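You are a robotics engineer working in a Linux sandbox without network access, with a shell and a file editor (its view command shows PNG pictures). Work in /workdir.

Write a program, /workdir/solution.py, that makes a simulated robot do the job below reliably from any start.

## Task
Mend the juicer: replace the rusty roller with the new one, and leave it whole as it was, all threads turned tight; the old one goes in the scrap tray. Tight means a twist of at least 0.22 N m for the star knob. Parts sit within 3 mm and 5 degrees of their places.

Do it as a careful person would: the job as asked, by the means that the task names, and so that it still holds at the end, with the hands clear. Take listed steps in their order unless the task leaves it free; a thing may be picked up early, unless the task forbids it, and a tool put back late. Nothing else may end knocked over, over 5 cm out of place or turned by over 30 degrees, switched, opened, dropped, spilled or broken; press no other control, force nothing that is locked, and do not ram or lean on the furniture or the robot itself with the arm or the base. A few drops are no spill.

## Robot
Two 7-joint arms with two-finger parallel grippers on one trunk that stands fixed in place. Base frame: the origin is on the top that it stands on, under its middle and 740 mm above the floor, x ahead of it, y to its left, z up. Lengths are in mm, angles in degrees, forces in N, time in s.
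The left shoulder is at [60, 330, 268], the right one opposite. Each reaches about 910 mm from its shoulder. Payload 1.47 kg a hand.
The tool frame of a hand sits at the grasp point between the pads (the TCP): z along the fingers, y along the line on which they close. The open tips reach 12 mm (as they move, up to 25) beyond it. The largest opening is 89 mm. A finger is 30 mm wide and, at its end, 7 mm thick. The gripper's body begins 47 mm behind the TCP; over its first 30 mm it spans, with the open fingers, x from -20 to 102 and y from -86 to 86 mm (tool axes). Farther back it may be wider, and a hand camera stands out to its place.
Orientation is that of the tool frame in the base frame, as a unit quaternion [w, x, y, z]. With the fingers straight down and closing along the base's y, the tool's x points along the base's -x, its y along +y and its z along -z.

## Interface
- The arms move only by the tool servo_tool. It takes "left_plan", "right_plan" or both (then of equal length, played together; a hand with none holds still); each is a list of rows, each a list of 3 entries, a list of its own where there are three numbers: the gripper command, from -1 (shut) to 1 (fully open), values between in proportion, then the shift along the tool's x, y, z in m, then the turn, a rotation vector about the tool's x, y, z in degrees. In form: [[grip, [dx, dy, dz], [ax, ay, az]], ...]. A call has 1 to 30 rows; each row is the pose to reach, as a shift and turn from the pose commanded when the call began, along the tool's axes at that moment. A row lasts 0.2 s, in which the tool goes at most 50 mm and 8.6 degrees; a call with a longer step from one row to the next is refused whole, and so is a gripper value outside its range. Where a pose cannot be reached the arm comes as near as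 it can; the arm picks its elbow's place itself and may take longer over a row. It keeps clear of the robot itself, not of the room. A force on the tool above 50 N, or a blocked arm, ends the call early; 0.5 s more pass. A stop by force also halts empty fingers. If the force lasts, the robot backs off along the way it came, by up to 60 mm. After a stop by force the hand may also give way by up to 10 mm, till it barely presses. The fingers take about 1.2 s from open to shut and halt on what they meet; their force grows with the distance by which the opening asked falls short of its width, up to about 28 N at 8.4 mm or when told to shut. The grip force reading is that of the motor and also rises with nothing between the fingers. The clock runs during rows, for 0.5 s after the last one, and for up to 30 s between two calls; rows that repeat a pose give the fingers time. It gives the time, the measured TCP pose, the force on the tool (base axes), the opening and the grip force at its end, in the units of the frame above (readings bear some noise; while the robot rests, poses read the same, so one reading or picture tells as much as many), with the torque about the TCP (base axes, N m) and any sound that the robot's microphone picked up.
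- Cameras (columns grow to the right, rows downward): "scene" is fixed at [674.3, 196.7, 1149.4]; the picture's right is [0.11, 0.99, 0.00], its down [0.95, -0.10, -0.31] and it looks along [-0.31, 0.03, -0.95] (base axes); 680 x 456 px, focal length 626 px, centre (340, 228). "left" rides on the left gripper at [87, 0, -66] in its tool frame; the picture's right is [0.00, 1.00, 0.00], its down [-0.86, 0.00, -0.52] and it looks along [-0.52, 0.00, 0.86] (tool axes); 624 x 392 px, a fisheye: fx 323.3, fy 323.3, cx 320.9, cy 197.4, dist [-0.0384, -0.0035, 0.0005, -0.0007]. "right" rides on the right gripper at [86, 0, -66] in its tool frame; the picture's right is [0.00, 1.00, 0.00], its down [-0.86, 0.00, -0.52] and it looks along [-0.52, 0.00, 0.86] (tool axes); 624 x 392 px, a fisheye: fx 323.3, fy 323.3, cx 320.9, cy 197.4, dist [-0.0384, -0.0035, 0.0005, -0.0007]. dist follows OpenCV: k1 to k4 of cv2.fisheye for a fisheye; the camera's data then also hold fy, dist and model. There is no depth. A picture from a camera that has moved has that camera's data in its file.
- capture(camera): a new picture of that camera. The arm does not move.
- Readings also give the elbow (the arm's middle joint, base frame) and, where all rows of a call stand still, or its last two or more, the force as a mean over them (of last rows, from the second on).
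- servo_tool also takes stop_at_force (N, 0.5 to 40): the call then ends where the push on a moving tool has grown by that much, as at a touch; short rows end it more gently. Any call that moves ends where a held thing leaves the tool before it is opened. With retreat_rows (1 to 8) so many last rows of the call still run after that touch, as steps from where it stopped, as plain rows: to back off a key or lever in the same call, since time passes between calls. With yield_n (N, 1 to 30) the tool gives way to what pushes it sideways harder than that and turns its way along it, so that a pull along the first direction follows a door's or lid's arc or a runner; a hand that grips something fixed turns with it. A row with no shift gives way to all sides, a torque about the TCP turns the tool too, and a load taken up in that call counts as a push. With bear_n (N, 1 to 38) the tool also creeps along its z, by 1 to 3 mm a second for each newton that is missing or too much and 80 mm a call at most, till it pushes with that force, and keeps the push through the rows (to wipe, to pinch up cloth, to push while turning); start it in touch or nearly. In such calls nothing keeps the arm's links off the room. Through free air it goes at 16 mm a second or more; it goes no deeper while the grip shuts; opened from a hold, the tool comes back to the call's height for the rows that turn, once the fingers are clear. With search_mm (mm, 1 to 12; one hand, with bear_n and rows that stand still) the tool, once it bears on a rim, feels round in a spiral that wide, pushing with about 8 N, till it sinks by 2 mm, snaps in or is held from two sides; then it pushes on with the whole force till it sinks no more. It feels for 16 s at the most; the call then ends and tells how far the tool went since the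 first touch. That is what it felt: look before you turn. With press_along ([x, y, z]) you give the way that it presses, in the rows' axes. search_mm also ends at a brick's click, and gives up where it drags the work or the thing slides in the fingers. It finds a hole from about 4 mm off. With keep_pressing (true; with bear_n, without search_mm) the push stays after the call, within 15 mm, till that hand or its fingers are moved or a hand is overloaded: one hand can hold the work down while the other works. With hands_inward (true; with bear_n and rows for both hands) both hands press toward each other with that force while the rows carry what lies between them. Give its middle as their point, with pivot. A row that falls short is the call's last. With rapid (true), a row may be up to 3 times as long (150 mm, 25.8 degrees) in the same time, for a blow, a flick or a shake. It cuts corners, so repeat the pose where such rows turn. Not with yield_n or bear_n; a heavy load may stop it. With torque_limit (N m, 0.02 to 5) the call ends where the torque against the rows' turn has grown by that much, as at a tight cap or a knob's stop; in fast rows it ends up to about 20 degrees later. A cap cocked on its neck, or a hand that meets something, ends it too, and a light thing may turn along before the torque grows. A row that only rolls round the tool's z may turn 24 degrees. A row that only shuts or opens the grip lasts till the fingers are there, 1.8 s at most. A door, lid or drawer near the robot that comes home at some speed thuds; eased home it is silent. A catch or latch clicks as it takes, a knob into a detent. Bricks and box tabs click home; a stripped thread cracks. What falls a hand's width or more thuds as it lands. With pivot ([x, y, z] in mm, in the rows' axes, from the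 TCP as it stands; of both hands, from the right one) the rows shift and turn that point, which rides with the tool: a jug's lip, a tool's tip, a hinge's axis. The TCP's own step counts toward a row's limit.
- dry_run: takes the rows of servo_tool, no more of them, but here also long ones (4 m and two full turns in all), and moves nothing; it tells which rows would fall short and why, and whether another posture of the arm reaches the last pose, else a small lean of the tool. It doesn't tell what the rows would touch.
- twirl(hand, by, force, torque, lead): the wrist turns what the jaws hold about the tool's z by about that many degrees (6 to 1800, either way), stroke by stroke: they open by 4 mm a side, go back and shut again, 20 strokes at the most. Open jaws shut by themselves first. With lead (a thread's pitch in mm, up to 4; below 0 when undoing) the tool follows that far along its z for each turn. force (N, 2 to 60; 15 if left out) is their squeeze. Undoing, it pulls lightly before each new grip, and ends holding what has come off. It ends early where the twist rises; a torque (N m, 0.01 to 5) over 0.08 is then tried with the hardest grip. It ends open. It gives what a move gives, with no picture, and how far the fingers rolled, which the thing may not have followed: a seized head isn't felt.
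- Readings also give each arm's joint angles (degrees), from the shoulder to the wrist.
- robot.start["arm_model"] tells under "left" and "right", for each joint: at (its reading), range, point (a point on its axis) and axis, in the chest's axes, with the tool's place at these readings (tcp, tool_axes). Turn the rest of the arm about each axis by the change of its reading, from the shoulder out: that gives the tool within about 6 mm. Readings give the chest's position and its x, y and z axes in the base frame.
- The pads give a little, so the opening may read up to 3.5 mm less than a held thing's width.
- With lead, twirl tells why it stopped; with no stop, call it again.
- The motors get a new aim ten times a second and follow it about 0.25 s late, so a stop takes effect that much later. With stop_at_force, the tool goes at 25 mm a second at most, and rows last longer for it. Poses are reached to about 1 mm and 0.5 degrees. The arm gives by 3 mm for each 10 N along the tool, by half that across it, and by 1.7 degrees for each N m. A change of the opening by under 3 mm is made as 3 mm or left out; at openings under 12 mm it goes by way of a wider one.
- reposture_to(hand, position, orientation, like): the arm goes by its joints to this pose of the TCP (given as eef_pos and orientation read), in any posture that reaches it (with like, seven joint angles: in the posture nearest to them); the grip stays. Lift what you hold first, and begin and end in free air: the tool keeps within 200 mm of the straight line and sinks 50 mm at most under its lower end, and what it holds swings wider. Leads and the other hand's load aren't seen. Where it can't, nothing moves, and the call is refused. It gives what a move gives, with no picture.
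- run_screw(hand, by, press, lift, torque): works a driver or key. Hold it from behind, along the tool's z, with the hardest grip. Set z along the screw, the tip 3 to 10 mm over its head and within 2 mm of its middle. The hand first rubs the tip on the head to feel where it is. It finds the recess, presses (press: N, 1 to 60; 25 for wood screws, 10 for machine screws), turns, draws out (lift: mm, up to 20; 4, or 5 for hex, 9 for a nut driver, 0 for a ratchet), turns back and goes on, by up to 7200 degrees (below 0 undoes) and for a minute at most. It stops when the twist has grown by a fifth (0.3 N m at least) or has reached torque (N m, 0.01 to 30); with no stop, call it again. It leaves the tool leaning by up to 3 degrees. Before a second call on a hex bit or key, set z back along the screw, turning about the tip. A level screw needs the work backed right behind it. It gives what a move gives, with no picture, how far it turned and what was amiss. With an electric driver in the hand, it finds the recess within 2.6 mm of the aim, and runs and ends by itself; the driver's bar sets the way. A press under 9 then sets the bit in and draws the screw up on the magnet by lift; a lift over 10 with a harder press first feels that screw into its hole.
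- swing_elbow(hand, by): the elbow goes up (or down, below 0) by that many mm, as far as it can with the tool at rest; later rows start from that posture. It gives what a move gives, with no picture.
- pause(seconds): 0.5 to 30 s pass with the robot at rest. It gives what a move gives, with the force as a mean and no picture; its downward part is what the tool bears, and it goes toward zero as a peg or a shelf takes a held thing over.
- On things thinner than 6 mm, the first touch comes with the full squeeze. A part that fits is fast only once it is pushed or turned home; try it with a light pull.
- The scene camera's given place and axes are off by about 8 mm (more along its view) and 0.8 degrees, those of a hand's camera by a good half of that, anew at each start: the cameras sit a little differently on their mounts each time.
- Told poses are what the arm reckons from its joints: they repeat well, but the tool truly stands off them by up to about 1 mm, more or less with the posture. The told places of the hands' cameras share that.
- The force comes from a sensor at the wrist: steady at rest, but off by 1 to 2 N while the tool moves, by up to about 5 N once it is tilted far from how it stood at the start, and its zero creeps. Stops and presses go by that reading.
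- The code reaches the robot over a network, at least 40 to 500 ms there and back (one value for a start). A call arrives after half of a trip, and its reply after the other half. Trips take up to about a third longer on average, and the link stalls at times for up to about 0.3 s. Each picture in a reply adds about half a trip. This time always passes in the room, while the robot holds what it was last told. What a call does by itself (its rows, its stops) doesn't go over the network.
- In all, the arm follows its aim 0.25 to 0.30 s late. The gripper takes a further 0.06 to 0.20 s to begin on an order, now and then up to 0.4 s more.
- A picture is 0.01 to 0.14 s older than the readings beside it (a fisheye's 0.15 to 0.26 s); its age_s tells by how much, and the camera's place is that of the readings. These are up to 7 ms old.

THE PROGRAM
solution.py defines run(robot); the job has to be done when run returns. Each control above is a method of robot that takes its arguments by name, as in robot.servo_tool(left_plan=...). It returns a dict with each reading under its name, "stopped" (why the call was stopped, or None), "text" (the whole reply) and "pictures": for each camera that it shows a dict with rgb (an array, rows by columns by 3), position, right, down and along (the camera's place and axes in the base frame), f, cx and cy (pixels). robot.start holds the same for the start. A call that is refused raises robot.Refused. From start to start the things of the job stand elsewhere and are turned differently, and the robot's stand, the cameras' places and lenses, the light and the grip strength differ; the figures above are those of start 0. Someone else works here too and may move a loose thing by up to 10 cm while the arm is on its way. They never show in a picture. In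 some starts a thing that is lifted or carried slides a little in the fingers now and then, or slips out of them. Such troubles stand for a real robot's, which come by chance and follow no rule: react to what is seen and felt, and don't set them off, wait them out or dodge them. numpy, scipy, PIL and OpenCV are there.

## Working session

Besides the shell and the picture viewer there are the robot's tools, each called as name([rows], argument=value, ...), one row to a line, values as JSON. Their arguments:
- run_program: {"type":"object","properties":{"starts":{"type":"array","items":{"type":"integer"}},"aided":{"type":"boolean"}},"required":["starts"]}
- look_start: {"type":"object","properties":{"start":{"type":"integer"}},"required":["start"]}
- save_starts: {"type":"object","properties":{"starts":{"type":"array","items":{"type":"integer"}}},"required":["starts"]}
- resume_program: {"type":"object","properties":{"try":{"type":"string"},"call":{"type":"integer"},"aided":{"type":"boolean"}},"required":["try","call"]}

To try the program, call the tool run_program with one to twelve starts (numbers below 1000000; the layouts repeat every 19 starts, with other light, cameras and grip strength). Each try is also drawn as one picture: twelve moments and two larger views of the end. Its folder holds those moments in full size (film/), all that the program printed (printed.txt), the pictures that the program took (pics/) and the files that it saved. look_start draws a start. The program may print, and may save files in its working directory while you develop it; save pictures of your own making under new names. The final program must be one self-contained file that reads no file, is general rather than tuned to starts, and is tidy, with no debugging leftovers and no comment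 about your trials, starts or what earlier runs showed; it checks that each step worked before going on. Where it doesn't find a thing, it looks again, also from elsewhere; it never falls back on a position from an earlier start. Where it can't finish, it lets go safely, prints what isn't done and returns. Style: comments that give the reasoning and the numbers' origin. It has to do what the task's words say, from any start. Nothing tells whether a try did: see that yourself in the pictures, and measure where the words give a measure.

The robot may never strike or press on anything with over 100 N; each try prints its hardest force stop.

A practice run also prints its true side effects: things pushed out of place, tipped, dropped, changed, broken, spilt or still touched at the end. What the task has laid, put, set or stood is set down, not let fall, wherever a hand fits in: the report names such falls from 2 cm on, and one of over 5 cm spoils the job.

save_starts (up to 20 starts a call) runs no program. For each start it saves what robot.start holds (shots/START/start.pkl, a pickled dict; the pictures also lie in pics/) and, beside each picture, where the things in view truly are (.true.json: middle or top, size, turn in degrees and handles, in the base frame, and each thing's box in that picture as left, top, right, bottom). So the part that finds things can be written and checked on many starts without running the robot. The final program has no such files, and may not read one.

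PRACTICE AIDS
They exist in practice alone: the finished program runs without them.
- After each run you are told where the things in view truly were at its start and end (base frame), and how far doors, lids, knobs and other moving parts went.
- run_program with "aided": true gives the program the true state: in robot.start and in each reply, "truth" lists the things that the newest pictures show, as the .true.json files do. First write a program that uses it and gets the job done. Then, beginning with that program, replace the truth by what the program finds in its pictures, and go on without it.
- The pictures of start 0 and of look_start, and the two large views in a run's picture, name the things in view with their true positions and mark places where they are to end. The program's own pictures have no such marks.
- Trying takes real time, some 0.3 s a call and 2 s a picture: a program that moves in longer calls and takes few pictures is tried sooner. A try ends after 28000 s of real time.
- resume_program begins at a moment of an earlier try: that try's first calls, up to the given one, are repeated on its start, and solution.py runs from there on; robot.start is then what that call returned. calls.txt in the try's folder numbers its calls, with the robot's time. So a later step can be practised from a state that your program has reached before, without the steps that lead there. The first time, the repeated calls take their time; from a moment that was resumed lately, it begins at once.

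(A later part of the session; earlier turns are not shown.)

```bash
cd /workdir; sed -n 296,345p src/t_job.py; cat src/0_head.py src/a_geometry.py src/b_things.py
```

```text
        if self.main is self.idle:
            if self.held:
                self.put_down()
            self.hand_over(self.juicer.p)


def slant(grip):
    """By how much a held part hangs toward the camera's side of the fingers."""
    x, _, z = -grip.R[:, 2]
    return math.degrees(math.atan2(x, z))


# ---------------------------------------------------------------------------
# The job. Each step starts from what is known, so it can be tried again.
# ---------------------------------------------------------------------------

class Job(Handling):
    laid = False  # whether the rusty roller was set down in the tray

    def wind_back(self, knob, way):
        """Turns the open hand on a knob to the start of a stroke; gives the stroke's angle."""
        arm = self.arm
        low, high = arm.roll_range(self.solids(knob), knob.opening)
        first, last = (low, high)[::way]
        if first:
            arm.roll(first, 0.0)
        arm.move(stance((*knob.home.p[:2], knob.pose.p[2] + KNOB_GRIP), arm.at[3]))
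        return last - first

    def unscrew(self, knob):
        """Turns the knob anticlockwise till a pull of 4 mm brings it along.

        While the thread holds, that pull takes 5 N or more.
        """
        arm, turned = self.arm, 0
        if knob.grip is None:
            knob.home = upright((*knob.pose.p[:2], knob.home.p[2]))
        while turned < 2 * 360 * THREAD:
            angle = self.wind_back(knob, 1)
            if angle < 30:
                break
            free, arm.jaws = arm.force[2], 0.0
            arm.roll(angle, angle / 360, pull=4.0)
            turned += angle
            knob.pose = knob.home.shifted(min(THREAD, knob.pose.p[2] - knob.home.p[2] + angle / 360) * UP)
            dbg("stroke", angle, turned, "pull", arm.force[2] - free)
            if abs(arm.opening - knob.width) > 4:
                knob.lose(knob.home.p)
                break
            if arm.force[2] - free > -2 and knob.pose.p[2] > knob.home.p[2] + THREAD / 3:
"""Mend the cane juicer: swap its rusty roller for the new one.

Lengths are in mm, angles in degrees, forces in N, torques in N m.
"""

import copy
import functools
import itertools
import math

import cv2
import numpy as np
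from scipy.spatial.transform import Rotation


class Trouble(Exception):
    """A step did not work out."""


class Stuck(Trouble):
    """No grasp can be had on a part where it lies."""

    def __init__(self, part):
        super().__init__(f"the {part.name} is out of reach")
        self.part = part


class Lost(Trouble):
    """The thing that was held has left the fingers."""


# ---------------------------------------------------------------------------
# Geometry
# ---------------------------------------------------------------------------

UP = np.array([0.0, 0.0, 1.0])


def unit(v):
    return v / np.linalg.norm(v)


def wrap(angle):
    return (angle + 180.0) % 360.0 - 180.0


def bearing(v):
    return math.degrees(math.atan2(v[1], v[0]))


def level(angle):
    """The level unit vector with this bearing."""
    return np.array([math.cos(math.radians(angle)), math.sin(math.radians(angle)), 0.0])


def turn(axis, angle):
    x, y, z = axis
    cross = np.array([[0.0, -z, y], [z, 0.0, -x], [-y, x, 0.0]])
    a = math.radians(angle)
    return np.eye(3) + math.sin(a) * cross + (1.0 - math.cos(a)) * cross @ cross


def turn_vector(matrix):
    return Rotation.from_matrix(matrix).as_rotvec(degrees=True)


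class Frame:
    """A rigid pose: its axes (as columns) and its origin."""

    def __init__(self, origin=(0.0, 0.0, 0.0), axes=None):
        self.p = np.array(origin, float)
        self.R = np.eye(3) if axes is None else np.array(axes, float)

    def __call__(self, points):
        return np.asarray(points, float) @ self.R.T + self.p

    def __mul__(self, other):
        return Frame(self(other.p), self.R @ other.R)

    def local(self, points):
        return (np.asarray(points, float) - self.p) @ self.R

    def inverse(self):
        return Frame(-self.R.T @ self.p, self.R.T)

    def shifted(self, by):
        return Frame(self.p + by, self.R)

    def nudged(self, six):
        """Shifted by six[:3] mm and turned by six[3:] degrees, in its own axes."""
        return self * Frame(six[:3], Rotation.from_rotvec(six[3:], degrees=True).as_matrix())

    @property
    def yaw(self):
        return bearing(self.R[:, 0])


HALF_TURN = Frame(axes=np.diag([1.0, -1.0, -1.0]))


def upright(origin, yaw=0.0):
    return Frame(origin, turn(UP, yaw))


def pointing(origin, axis):
    """A frame whose z is this axis and whose y is level."""
    axis = unit(np.asarray(axis, float))
    y = np.cross(UP, axis)
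    y = unit(y) if np.linalg.norm(y) > 1e-6 else np.array([0.0, 1.0, 0.0])
    return Frame(origin, np.column_stack([np.cross(y, axis), y, axis]))


def hand_pose(point, heading, tilt=0.0):
    """The tool with its fingers down and its camera toward this bearing.

    A tilt about the closing line raises the camera's side.
    """
    x = level(heading)
    axes = np.column_stack([x, np.cross(-UP, x), -UP])
    return Frame(point, axes @ turn((0.0, 1.0, 0.0), tilt))


def heading_of(pose):
    return bearing(np.cross(pose.R[:, 1], -UP))


def tilt_of(pose):
    return math.degrees(math.atan2(pose.R[:, 2] @ level(heading_of(pose)), -pose.R[2, 2]))


class Solid:
    """A box, or a cylinder along its own z, with the name of its paint."""

    def __init__(self, frame, half, is_round, paint):
        self.frame, self.half = frame, np.array(half, float)
        self.is_round, self.paint = is_round, paint

    def placed(self, frame):
        return Solid(frame * self.frame, self.half, self.is_round, self.paint)

    @property
    def lowest(self):
        x, y, z = np.abs(self.frame.R[2]) * self.half
        return self.frame.p[2] - z - (math.hypot(x, y) if self.is_round else x + y)

    def distance(self, points):
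        """How far the points lie outside the surface (below zero inside)."""
        q = np.abs(self.frame.local(points))
        if self.is_round:
            q = np.stack([np.hypot(q[..., 0], q[..., 1]), q[..., 2]], -1) - self.half[1:]
        else:
            q = q - self.half
        return np.linalg.norm(np.maximum(q, 0.0), axis=-1) + np.minimum(q.max(-1), 0.0)

    def depth(self, eye, rays):
        """How far each unit ray from the eye goes till it enters (inf for a miss)."""
        out = np.full(len(rays), np.inf)
        to = self.frame.p - eye
        slack = to @ to - self.half @ self.half
        near = np.flatnonzero(rays @ to > math.sqrt(slack)) if slack > 0 else np.arange(len(rays))
        o, d = self.frame.local(eye), rays[near] @ self.frame.R + 1e-9
        first, second = (-self.half - o) / d, (self.half - o) / d
        enter, leave = np.minimum(first, second).max(1), np.maximum(first, second).min(1)
        if self.is_round:
            a, b = (d[:, :2] ** 2).sum(1), d[:, :2] @ o[:2]
            square = b * b - a * (o[:2] @ o[:2] - self.half[0] ** 2)
            root = np.sqrt(np.maximum(square, 0.0))
            enter = np.maximum(enter, (-b - root) / a)
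            leave = np.where(square > 0, np.minimum(leave, (root - b) / a), -1.0)
        hit = (enter < leave) & (leave > 0)
        out[near[hit]] = np.maximum(enter[hit], 0.0)
        return out


def box(xs, ys, zs, paint):
    spans = np.array([xs, ys, zs], float)
    return Solid(Frame(spans.mean(1)), np.ptp(spans, axis=1) / 2, False, paint)


def post(x, y, radius, zs, paint):
    return Solid(Frame((x, y, np.mean(zs))), (radius, radius, np.ptp(zs) / 2), True, paint)


def rod(a, b, radius, paint):
    a, b = np.asarray(a, float), np.asarray(b, float)
    half = (radius, radius, np.linalg.norm(b - a) / 2)
    return Solid(pointing((a + b) / 2, b - a), half, True, paint)


def placed(solids, frame):
    return [solid.placed(frame) for solid in solids]


def lowest(solids):
    return min(solid.lowest for solid in solids)


def clearance(solids, points, radii=0.0):
    """For each ball, the gap to the nearest of the solids."""
    gaps = np.full(np.shape(points)[:-1], 1e4)
    for solid in solids:
        gaps = np.minimum(gaps, solid.distance(points))
    return gaps - radii


# ---------------------------------------------------------------------------
# The things, as measured in calibrated pictures and by touch
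# ---------------------------------------------------------------------------

# The juicer's frame lies on the bench midway between the studs, x along the
# machine and y away from the label. Edges of the paint "unsure" aren't fitted.
STUDS = ((-84.0, 0.0), (84.0, 0.0))
BUSHES = ((23.5, -13.6), (-23.5, -13.6), (0.0, 27.1))
BED_TOP, ROLLER_SEAT, PLATE_SEAT, KNOB_SEAT, STUD_TOP = 43.0, 82.0, 123.0, 131.0, 143.0

BED = [box((-100, 100), (-43, 56), (35, BED_TOP), "green"),
       box((-110, -60), (-49.5, 62.5), (0, 35), "brown"),
       box((60, 110), (-49.5, 62.5), (0, 35), "brown")]
BED += [post(x, y, 10.5, (BED_TOP, BED_TOP + 0.1), "brass") for x, y in BUSHES]
BED += [post(x, y, 7, (BED_TOP, BED_TOP + 0.2), "unsure") for x, y in BUSHES]
FITTINGS = [box((-60, 60), (-43, 56), (0, 35), "unsure"), box((-134, 134), (-5, 18), (0, 3), "unsure")]
FITTINGS += [post(x, y, 9, (BED_TOP, PLATE_SEAT), "unsure") for x, y in STUDS]
FITTINGS += [post(x, y, 4, (PLATE_SEAT, STUD_TOP), "unsure") for x, y in STUDS]

# The plate's frame is on its underside, between the stud holes.
HANDLE_Y = 6.5
PLATE = [box((-100, 100), (-43, 56), (0, 8), "green"),
         box((-33, 33), (HANDLE_Y - 6.5, HANDLE_Y + 6.5), (32, 43), "black"),
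         box((-31.5, -22.5), (HANDLE_Y - 5.5, HANDLE_Y + 5.5), (8, 32), "black"),
         box((22.5, 31.5), (HANDLE_Y - 5.5, HANDLE_Y + 5.5), (8, 32), "black")]
PLATE_MARKS = [box((-45.2, 45.2), (-40.7, -27.4), (8, 8.1), "paper")]
PLATE_MARKS += [post(x, y, 10.5, (8, 8.1), "brass") for x, y in BUSHES]
PLATE_MARKS += [post(x, y, 7, (8, 8.2), "unsure") for x, y in BUSHES]

# The knob's frame is under its sleeve, KNOB_GRIP below the TCP of a hand that
# turns it. Its thread is six turns of 1 mm.
KNOB_GRIP, THREAD = 30.0, 6.0
KNOB = [post(0, 0, 17.5, (14.5, 27), "black"), post(0, 0, 9, (0, 14.5), "brass")]
STAR = [post(0, 0, 15.4, (14.5, 26.6), "black"), KNOB[1]]
STAR += [post(*10.3 * level(angle)[:2], 7.1, (14.5, 25.9), "black") for angle in range(30, 360, 60)]

PIN = 23.0  # how far a roller's pins stand out of its body


def roller(side="unsure", ends="unsure"):
    """A roller about its middle, z along its axis."""
    return [post(0, 0, 22, (-39, 39), side), post(0, 0, 6, (-62, 62), side),
            post(0, 0, 21.9, (-39.1, 39.1), ends)]


TRAY = [box((-90, 90), (-55, 55), (0, 4), "blue")]
TRAY += [box((x - 1.5, x + 1.5), (-55, 55), (0, 36), "blue") for x in (-88.5, 88.5)]
TRAY += [box((-90, 90), (y - 1.5, y + 1.5), (0, 36), "blue") for y in (-53.5, 53.5)]

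# The block with a hole, in which a roller can stand.
BLOCK_TOP = 26.0
BLOCK = [box((-30, 30), (-30, 30), (0, BLOCK_TOP), "brown"), post(0, 0, 8, (26, 26.1), "hole"),
         box((-54, 54), (-11, 11), (0, 3), "unsure")]

# The leaflet's frame is the middle of its front edge; it leans back over its foot.
LEAFLET = [box((-210, 210), (0, 297), (-2, 0), "paper").placed(Frame(axes=turn((1, 0, 0), 63))),
           box((-210, 210), (2, 193), (0, 2), "unsure"), box((-210, 210), (135, 193), (0, 200), "unsure")]

# Heights from which to look for a fallen thing: on the block, the bed, the plate, the pins.
FLOORS = (22.0, BED_TOP, 80.0, 110.0, KNOB_SEAT, STUD_TOP + 2)

# The mast between the two arms, in the base frame.
MAST = [post(0, 0, 50, (0, 92), "unsure"), box((-125, 73), (-28, 28), (90, 106), "unsure"),
        rod((-8, 0, 100), (-190, 0, 800), 24, "unsure")]

# The juicer is screwed to its bench, so the walls, the canes that are racked on one
# and the wall shelf with its brackets have their places in the juicer's frame.
BENCH = ((-700, 700), (-325, 535))
ROOM = [box(*BENCH, (-40, 0), "wood"),
        box((-1000, 1500), (550, 700), (-100, 1500), "unsure"),
        box((-1000, -875), (-1000, 700), (-100, 1500), "unsure"),
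        box((-875, -780), (-1000, -270), (-100, 1500), "unsure"),
        box((-470, 440), (410, 550), (670, 715), "unsure"),
        box((-365, -325), (410, 550), (570, 715), "unsure"),
        box((300, 340), (410, 550), (570, 715), "unsure")]
```

```bash
cd /workdir; cat src/m_arm.py src/k_kin.py
```

```text
ROOM_TO_GRIP = 2.5  # things are seen to within 1 mm, and the hand stands up to 1 mm off


def hand_balls(opening):
    """Balls (x, y, z, radius) that cover the hand, in the tool's frame, as pictures of it show."""
    pad = opening / 2
    # The tips swing on an arc: 12 mm beyond the TCP when open, 24 mm from half open on.
    tip = np.interp(opening, (40, 70, 89), (24, 19, 12))
    # Each finger hangs on a flat, bent lever whose knuckle stands out far.
    knuckle = np.array([np.interp(opening, (0, 48, 89), ends) for ends in ((48, 69, 80), (-43, -54, -72))])
    lever = [knuckle, (knuckle + (pad + 26, tip - 60)) / 2, (knuckle + (48, -80)) / 2]
    balls = [(86, 0, -86, 27), (50, 0, -108, 18), (-42, 0, -97, 23), (-42, 0, -120, 23)]
    balls += [(0, 0, -79, 32)] + [(0, 0, z, 46) for z in (-165, -205, -250)]
    for side in (-1, 1):
        balls += [(x, side * (pad + 4), tip - 4, 4) for x in (-11, 0, 11)]
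        balls += [(x, side * (pad + 6), tip - back, 6) for x in (-9, 0, 9) for back in (13, 25, 37)]
        balls += [(0, side * (pad + 16), tip - 56, 17)] + [(0, side * y, z, 9) for y, z in lever]
        balls += [(x, side * y, -61, 15) for x in (-10, 10) for y in (14, 39)]
        balls += [(0, side * 23, z, 32) for z in (-86, -118)]
    return np.array(balls, float)


def finger_solids(opening):
    """What the fingers hide from the hand's camera, with 2 mm to spare."""
    pad, tip = opening / 2, np.interp(opening, (40, 70, 89), (24, 19, 12))
    solids = [box((-25, 25), (-60, 60), (-90, -44), "hand")]
    for side in (-1, 1):
        solids += [box((-17, 17), side * np.array([pad - 1.5, pad + 15]), (tip - 50, tip + 2), "hand"),
                   box((-20, 20), side * np.array([pad - 1.5, pad + 42]), (-70, tip - 36), "hand")]
    return solids


def covering_balls(solids):
    """Balls along each cylinder, or all over each box."""
    balls = []
    for solid in solids:
        radius = solid.half[0] if solid.is_round else solid.half.min()
        spans = [np.linspace(-1, 1, int(h / max(radius, 9)) + 1) * max(h - radius / 2, 0)
                 if h > radius or solid.is_round and i == 2 else [0.0] for i, h in enumerate(solid.half)]
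        balls += [(*solid.frame(p), radius) for p in itertools.product(*spans)]
    return np.array(balls, float).reshape(-1, 4)


def stance(point, heading, tilt=0.0):
    """A pose of the hand as five numbers, which paths can blend."""
    return np.array([*point, heading, tilt], float)


def pinch(point, heading, tilt, depth, floor=0.0):
    """The stance that has a point between the pads, depth mm beyond the TCP.

    Where the pads' lower corner would come within 4 mm of the floor, the point moves toward that corner.
    """
    spot, corner = hand_pose((0, 0, 0), heading, tilt)([(0, 0, depth), (-15 * np.sign(tilt), 0, 24)])
    below = max(spot[2] - corner[2], 0.1)
    spot += (corner - spot) * np.clip((floor + 4 + below - point[2]) / below, 0, 0.85)
    return stance(point - spot, heading, tilt)


def raised(five, by):
    return five + (0, 0, by, 0, 0)


def pose_of(five):
    return hand_pose(five[:3], five[3], five[4])


def alike(a, b):
    return np.linalg.norm((a - b)[:3]) < 8 and abs(wrap(a[3] - b[3])) < 12 and abs(a[4] - b[4]) < 8


def blend(corners, step, turn_step):
    """Stances along straight lines through the corners, without the first."""
    out = []
    for a, b in zip(corners, corners[1:]):
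        count = max(np.linalg.norm(b[:3] - a[:3]) / step, np.linalg.norm(b[3:] - a[3:]) / turn_step)
        count = math.ceil(count - 1e-3)
        out += [a + (b - a) * (i + 1) / count for i in range(count)]
    return out


class Arm:
    """One arm: its readings, its plain moves and the planning of free paths."""

    def __init__(self, robot, hand):
        start = robot.start
        chest = Frame(start["chest position"], np.array(start["chest axes"], float).T)
        self.robot, self.hand = robot, hand
        self.linkage = Linkage(start["arm_model"][hand], chest)
        self.foot = self.linkage.shoulder * (1, 1, 0)
        self.read(start)
        self.aim, self.jaws = self.pose, self.opening
        self.load, self.load_width = [], 0.0
        self.mount = Frame()  # how far its camera sits off the told place
        self.dice = np.random.default_rng(0)

    def order(self, control, **arguments):
        try:
            reply = getattr(self.robot, control)(**arguments)
        except self.robot.Refused as refusal:
            raise Trouble(f"the robot refused an order ({refusal})") from refusal
        self.read(reply)
        return reply["stopped"]

    def read(self, reply):
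        def reading(name):
            return np.array(reply[f"{self.hand}_{name}"], float)

        w, x, y, z = reading("orientation")
        self.pose = Frame(reading("eef_pos"), Rotation.from_quat([x, y, z, w]).as_matrix())
        self.joints, self.torque = reading("joint angles"), reading("wrist_torque")
        self.force = reading("mean force" if f"{self.hand}_mean force" in reply else "ft_force")
        self.opening, self.squeeze = float(reading("opening")), float(reading("grasp_force"))

    @property
    def at(self):
        return stance(self.aim.p, heading_of(self.aim), tilt_of(self.aim))

    def near(self, five):
        """The hand's stance, its heading within half a turn of the given one's."""
        at = self.at
        at[3] = five[3] + wrap(at[3] - five[3])
        return at

    def rows(self, poses):
        grip = float(np.clip(self.jaws / 44.5 - 1, -1, 1))
        return [[grip, (self.aim.local(pose.p) / 1000).tolist(),
                 turn_vector(self.aim.R.T @ pose.R).tolist()] for pose in poses]

    def call(self, rows, end, **options):
        """Plays rows that end at this pose; gives the reason if they were cut short."""
        stopped = self.order("servo_tool", **{f"{self.hand}_plan": rows}, **options)
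        # The measured pose lags the commanded one by friction, and by 6 mm under a push of 20 N,
        # so the command is kept as long as it is known.
        astray = np.linalg.norm(self.pose.p - end.p) > 10 or np.linalg.norm(turn_vector(self.pose.R.T @ end.R)) > 3
        self.aim = self.pose if stopped or astray or "bear_n" in options else end
        # A thing may also go between two calls; then only the opening tells.
        if "left the tool" in (stopped or "") or self.load and self.opening < self.load_width - 4:
            raise Lost("the thing slipped out of the fingers")
        return stopped or ("fell short" if astray else None)

    def play(self, stances, **options):
        poses = [pose_of(five) for five in stances]
        # 20 rows of 8 degrees keep a call's turn under the half turn at which it would wrap.
        for first in range(0, len(poses), 20):
            part = poses[first:first + 20]
            stopped = self.call(self.rows(part), part[-1], **options)
            if stopped:
                return stopped
        return None

    def move(self, *corners, step=40.0):
        """Through free air; the last 6 mm are slow, so that the arm is at rest for a picture."""
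        corners = [self.near(corners[0]), *corners]
        stances = blend(corners, step, 8.0)
        if not stances:
            return
        before = ([corners[0]] + stances)[-2]
        stances[-1:] = [before + (stances[-1] - before) * part for part in (0.75, 1.0, 1.0)]
        stopped = self.play(stances)
        if stopped:
            # Whatever is in the way, the way back is free.
            came = np.argmin([np.linalg.norm(self.near(five) - five) for five in stances])
            back = (corners[:1] + stances)[max(came - 2, 0)]
            self.play(blend([self.near(back), back], step, 8.0))
            raise Trouble(f"a move through free air ended early ({stopped})")
        # Nothing pushes the hand here, so the reading tells where the command has got to.
        miss = self.aim.inverse() * self.pose
        self.aim = self.aim.nudged(np.concatenate([miss.p, turn_vector(miss.R)]) / 2)

    def feel(self, goal, force, slowly=0.0):
        """A straight move that ends at a touch; tells whether it did.

        The stop comes 0.3 s late, so the last mm are made at half the speed.
        """
        start = self.near(goal)
        length = np.linalg.norm((goal - start)[:3])
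        between = goal + (start - goal) * min(1.0, slowly / max(length, 0.01))
        stances = blend([start, between], 5.0, 3.0) + blend([between, goal], 2.5, 3.0)
        return bool(self.play(stances + [goal, goal], stop_at_force=force))

    def touch_down(self, goal, force, slowly):
        """Sinks to the goal and up to 8 mm further; gives how far above it the touch came."""
        touched = self.feel(raised(goal, -8), force, slowly + 8)
        return self.pose.p[2] - goal[2] if touched else -math.inf

    def roll(self, angle, rise, pace=23.0, pull=0.0, **options):
        """Turns the upright hand anticlockwise as it rises, then pulls up by some mm."""
        count = math.ceil(abs(angle) / pace)
        steps = [(rise * (i + 1) / count, angle * (i + 1) / count) for i in range(count)]
        steps += [(rise + pull, angle)] * 3
        grip = self.rows([self.aim])[0][0]
        rows = [[grip, [0.0, 0.0, -up / 1000], [0.0, 0.0, -by]] for up, by in [(0.0, 0.0)] + steps]
        return self.call(rows, self.aim * upright((0, 0, -rise - pull), -angle), **options)

    def grip(self, opening):
        self.jaws = opening
        self.call(self.rows([self.aim]), self.aim)

    def body(self, joints):
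        """Balls round the upper arm and the forearm, whose housings stand out sideways."""
        points = self.linkage.forward(joints)[1]
        upper = [(*points[1] + (points[3] - points[1]) * part, 85) for part in (0.0, 0.35, 0.7, 1.0)]
        fore = [(*points[3] + (points[4] - points[3]) * part, 72) for part in (0.25, 0.5, 0.75, 1.0)]
        return np.array(upper + fore)

    def column(self):
        """The arm's own foot and shoulder."""
        x, y, _ = self.foot
        return [post(x, y, 64, (0, 10), "white"), post(x, y, 50, (0, 200), "white"),
                post(x, y, 60, (170, 330), "white")]

    def solids(self):
        """The whole arm, as an obstacle for the other one."""
        points = self.linkage.forward(self.joints)[1]
        hand = [post(0, 0, max(60, self.opening), (-310, 25), "white"),
                box((0, 112), (-25, 25), (-115, -60), "black")]
        links = [rod(points[1], points[3], 90, "white"), rod(points[3], points[4], 80, "white")]
        return self.column() + links + placed(hand, self.pose)

    def gaps(self, stances, obstacles, opening=None, load=None):
        """The least gap of hand and load at each stance."""
        balls = np.vstack([hand_balls(max(self.opening, self.jaws) if opening is None else opening),
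                           covering_balls(self.load if load is None else load)])
        points = np.array([pose_of(five)(balls[:, :3]) for five in stances])
        return clearance(obstacles + self.column(), points, balls[:, 3]).min(1)

    def keeps_clear(self, postures, obstacles):
        """Whether the links stay 10 mm off everything, or at least as far as in the first posture."""
        bodies = np.array([self.body(posture) for posture in postures])
        gaps = clearance(obstacles, bodies[:, 1:, :3], bodies[:, 1:, 3]).min(1)
        return gaps.min() >= min(gaps[0] - 1, 10)

    def trace(self, joints, stances, obstacles, swing=0.0, airy=-1):
        """The joints at the end of a path, or None if the arm can't follow it freely; and its halts.

        Before and after its first airy stances it halts to swing the elbow, and between them if need be.
        """
        linkage, postures, halts = self.linkage, [joints], []
        for index, five in enumerate(stances):
            if index <= airy and (index in (0, airy) or index > halts[-1] + 2 and abs(linkage.swing(joints) - swing) > 65):
                postures += linkage.swung(joints, swing)[1:]
                halts.append(index)
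            joints = linkage.follow(postures[-1], pose_of(five))
            # The shoulder is about to turn over when the third joint passes 90 degrees, the wrist when it straightens.
            if joints is None or abs(joints[2]) > 90 > abs(postures[0][2]) or joints[5] < min(15, postures[0][5] - 5):
                return None, halts
            postures.append(joints)
        return (joints if self.keeps_clear(postures, obstacles) else None), halts

    def detours(self, start, joints, goal):
        """Paths up, across and down, straight or bowed round the shoulder, the shortest first.

        After them come the same paths with their corners shaken, to get out from under something.
        """
        paths = []
        a, b = start[:3] * (1, 1, 0) - self.foot, goal[:3] * (1, 1, 0) - self.foot
        swing = wrap(bearing(b) - bearing(a))
        top = max(start[2], goal[2])
        # The wrist's stop lies about where the camera faces the shoulder; the turn must not pass there.
        wound = joints[6] * np.sign(self.linkage.forward(joints)[2][6, 2])
        spin = wrap(goal[3] - bearing(b)) - wound - wrap(start[3] - bearing(a) - wound) + swing
        heights = [top] + [z for z in (130, 175, 215, 255, 295, 345, 400) if z > top + 10]
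        for height, bow in itertools.product(heights, (0, 260, 340)):
            up, over, end = start.copy(), goal.copy(), goal.copy()
            up[2] = over[2] = height
            over[3] = end[3] = start[3] + spin
            corners = [start, up, over, end]
            if bow:
                for index, part in enumerate((0.25, 0.75)):
                    via = up + (over - up) * index
                    via[:2] = (self.foot + bow * level(bearing(a) + swing * part))[:2]
                    corners.insert(2 + index, via)
            paths.append(corners)
        paths.sort(key=lambda corners: len(blend(corners, 20.0, 4.0)))
        yield from paths
        for corners in paths * 2:
            yield [start, *(five + self.dice.normal(0, (55, 55, 25, 0, 0)) for five in corners[1:-1]), corners[-1]]

    def route(self, goal, obstacles, then=(), start=None, joints=None, opening=None, load=None):
        """A free way to the goal, or None: its legs, the elbow's swing and the joints after it.

        The arm must also be able to follow the stances that come then.
        """
        start, joints = (self.at, self.joints) if start is None else (start, joints)
        ends = self.gaps([start, goal], obstacles, opening, load)
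        # Only on its way to some work does the hand have a reason to stop close to things.
        if ends[1] < (0 if len(then) else 17) or not self.spans([goal, *then]):
            return None

        def is_free(corners):
            stances = np.array([start] + blend(corners, 12.0, 6.0))
            # 18 mm of room on the way; near its ends the path is as tight as they are.
            near = [min(gap, 18) - 1 + 0.15 * np.linalg.norm((stances - five)[:, :2], axis=1)
                    for gap, five in zip(ends, (start, corners[-1]))]
            return self.spans(stances[4::2]) and (
                self.gaps(stances, obstacles, opening, load) >= np.minimum(17, np.minimum(*near))).all()

        for corners in itertools.islice(filter(is_free, self.detours(start, joints, goal)), 0, 7, 2):
            path = blend(corners, 40.0, 8.0)
            rest = [corners[-1]] + blend([five + corners[-1] - goal for five in (goal, *then)], 40.0, 12.0)
            for swing in (0, 60, -60):
                after, halts = self.trace(joints, path + rest, obstacles, swing, len(path))
                if after is not None:
                    return [path[a:b] for a, b in zip(halts, halts[1:])], swing, after
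        return None

    def approaches(self, goals, rise, obstacles, opening, load=None, **state):
        """Those goals that the hand can come straight down on from rise mm, each with the joints there."""
        for goal in goals:
            above = raised(goal, rise)
            if (self.spans([goal]) and self.gaps([goal], obstacles, opening, [])[0] >= ROOM_TO_GRIP
                    and self.gaps(blend([goal, above], 8.0, 8.0), obstacles, opening, []).min() >= ROOM_TO_GRIP):
                found = self.route(above, obstacles, [goal], opening=opening, load=load, **state)
                if found:
                    yield goal, found[2]

    def spans(self, stances):
        """A quick test of reach: the elbow's range lets the wrist be 134 to 649 mm from the shoulder."""
        return all(152 < self.linkage.stretch(pose_of(five)) < 640 for five in stances)

    def go_above(self, goals, rise, obstacles, opening, suits=None):
        """Goes rise mm above the first goal that will do, and gives that goal, or None."""
        for goal, joints in self.approaches(goals, rise, obstacles, opening):
            if ((suits is None or suits(goal, joints))
                    and self.travel(raised(goal, rise), obstacles, [goal]) and self.allowed([goal])):
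                return goal
        return None

    def outward(self, point):
        return bearing(point[:2] - self.foot[:2])

    def headings(self, point, step=15):
        """Headings for the hand over a point, from the wrist's mid-range out."""
        return [self.outward(point) + by for by in sorted(range(-135, 136, step), key=abs)]

    def roll_range(self, obstacles, opening):
        """How far the hand can turn on the spot, clockwise and anticlockwise."""
        at, limits = self.at, []
        for way in (-15, 15):
            joints, angle = self.joints, 0
            while way * (wrap(at[3] - self.outward(at)) + angle + way) <= 15 * 140:
                step = [at + (0, 0, 0, angle + way, 0)]
                joints = self.trace(joints, step, obstacles)[0]
                if joints is None or self.gaps(step, obstacles, opening, [])[0] < 3:
                    break
                angle += way
            limits.append(angle)
        return limits

    def swing_elbow(self, swing, obstacles):
        """As far as the robot will, by postures so close together that the hand stays within 3 mm."""
        x, y, z, w = Rotation.from_matrix(self.aim.R).as_quat().tolist()
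        for posture in self.linkage.swung(self.joints, swing)[1:]:
            if not self.keeps_clear([self.joints, posture], obstacles):
                return
            try:
                self.order("reposture_to", hand=self.hand, position=self.aim.p.tolist(), orientation=[w, x, y, z],
                           like=posture.tolist())
            except Trouble:
                return

    def allowed(self, stances):
        """Asks the robot, which knows its own shape best, about up to 20 rows."""
        rows = self.rows([pose_of(five) for five in stances[::-2][::-1]])
        return "fall short" not in self.robot.dry_run(**{f"{self.hand}_plan": rows})["text"]

    def travel(self, goal, obstacles, then=()):
        """Goes to the goal if there is a free path; gently with a load."""
        found = self.route(goal, obstacles, then)
        if found is None:
            return False
        legs, swing, _ = found
        for leg in legs:
            while leg:
                # The elbow may swing less far than planned, so the way is checked from where it truly is.
                self.swing_elbow(swing, obstacles)
                piece = leg[:20]
                while piece and self.trace(self.joints, piece, obstacles)[0] is None:
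                    piece = piece[:len(piece) // 2]
                if not (piece and self.allowed(piece)):
                    return False
                self.move(*piece, step=20.0 if self.load else 45.0)
                leg = leg[len(piece):]
        self.swing_elbow(swing, obstacles)
        return True

    def loosen(self, obstacles):
        """Short free moves, the best of 80 chance ones each, till all joints are 12 degrees off their stops."""
        def leeway(joints):
            return -1.0 if joints is None else np.abs(self.linkage.range.T - joints).min()

        for _ in range(4):
            if leeway(self.joints) > 12:
                break
            least, ways = min(self.gaps([self.at], obstacles)[0] - 1, 17), []
            for change in self.dice.normal((0, 0, 20, 0, 0), (40, 40, 30, 25, 20), (80, 5)):
                path = blend([self.at, self.at + change], 12.0, 6.0)
                if self.gaps(path, obstacles).min() > least and self.spans(path):
                    ways.append((leeway(self.trace(self.joints, path, obstacles)[0]), path))
            gain, path = max(ways, key=lambda way: way[0], default=(0.0, None))
            if gain > leeway(self.joints) + 3 and self.allowed(path):
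                self.move(path[-1], step=20.0)

    def unwind(self, obstacles):
        """A shoulder that has turned over comes back as the arm reaches far out with its elbow aside."""
        self.loosen(obstacles)
        for by in (0, 20, -20, 40, -40, 60, -60):
            heading = self.outward(self.at) + by
            if abs(self.joints[2]) > 90:
                self.travel(stance(self.foot + 560 * level(heading) + 300 * UP, heading), obstacles)


# ---------------------------------------------------------------------------
# The arm
# ---------------------------------------------------------------------------

class Linkage:
    """One arm's joints, from robot.start["arm_model"], in the base frame."""

    def __init__(self, model, chest):
        self.zero = np.array(model["at"], float)
        self.range = np.array(model["range"], float)
        self.points = chest(model["point"])
        self.axes = [unit(chest.R @ axis) for axis in np.array(model["axis"], float)]
        self.tool = chest * Frame(model["tcp"], np.array(model["tool_axes"], float).T)
        self.shoulder = self.points[0]

    def forward(self, joints):
        """The tool's pose, and each joint's point and axis."""
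        R, p = np.eye(3), np.zeros(3)
        points, axes = np.empty((7, 3)), np.empty((7, 3))
        for i, angle in enumerate(joints - self.zero):
            points[i], axes[i] = R @ self.points[i] + p, R @ self.axes[i]
            R = R @ turn(self.axes[i], angle)
            p = points[i] - R @ self.points[i]
        return Frame(p, R) * self.tool, points, axes

    def follow(self, joints, pose):
        """The joints after a short step to the pose, or None if it is out of reach.

        The arm's own controller takes the least joint motion, and so does this.
        """
        # Joints keep 3 degrees off their stops, or as far as they were.
        low, high = np.minimum(self.range[:, 0] + 3, joints), np.maximum(self.range[:, 1] - 3, joints)
        for _ in range(7):
            tool, points, axes = self.forward(joints)
            spin = pose.R @ tool.R.T
            spin = np.array([spin[2, 1] - spin[1, 2], spin[0, 2] - spin[2, 0], spin[1, 0] - spin[0, 1]])
            error = np.concatenate([(pose.p - tool.p) / 300.0, spin / 2])
            if np.linalg.norm(error) < 0.002:
                return joints if ((joints >= low) & (joints <= high)).all() else None
            jacobian = np.vstack([np.cross(axes, tool.p - points).T / 300.0, axes.T])
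            step = jacobian.T @ np.linalg.solve(jacobian @ jacobian.T + 1e-4 * np.eye(6), error)
            joints = joints + np.degrees(step)
        return None

    def swing(self, joints):
        """A measure, in degrees, of how far the elbow has swung aside from the top of its circle."""
        wrist = self.forward(joints)[1][4] - self.shoulder
        return wrap(joints[0] - np.sign(self.axes[0][2]) * bearing(wrist)) - joints[2]

    def swung(self, joints, goal):
        """Postures, the tool at rest, that swing the elbow to the goal or as near as it gets.

        Left alone, the elbow drifts aside as the hand moves about, and the joints wind up to their stops.
        """
        postures, tool, miss = [joints], self.forward(joints)[0], goal - self.swing(joints)
        while abs(miss) > 25:
            joints = self.follow(joints + np.sign(miss) * np.array([18, 0, -18, 0, 0, 0, 0]), tool)
            if joints is None or abs(goal - self.swing(joints)) > abs(miss) - 4:
                break
            postures.append(joints)
            miss = goal - self.swing(joints)
        return postures

    def stretch(self, pose):
        """How far the wrist is from the shoulder. It lies 247 mm behind the TCP and 76 mm to the near side."""
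        x, y, z = pose.local(self.shoulder)
        return math.hypot(math.hypot(x, y) - 76, z + 247)
```

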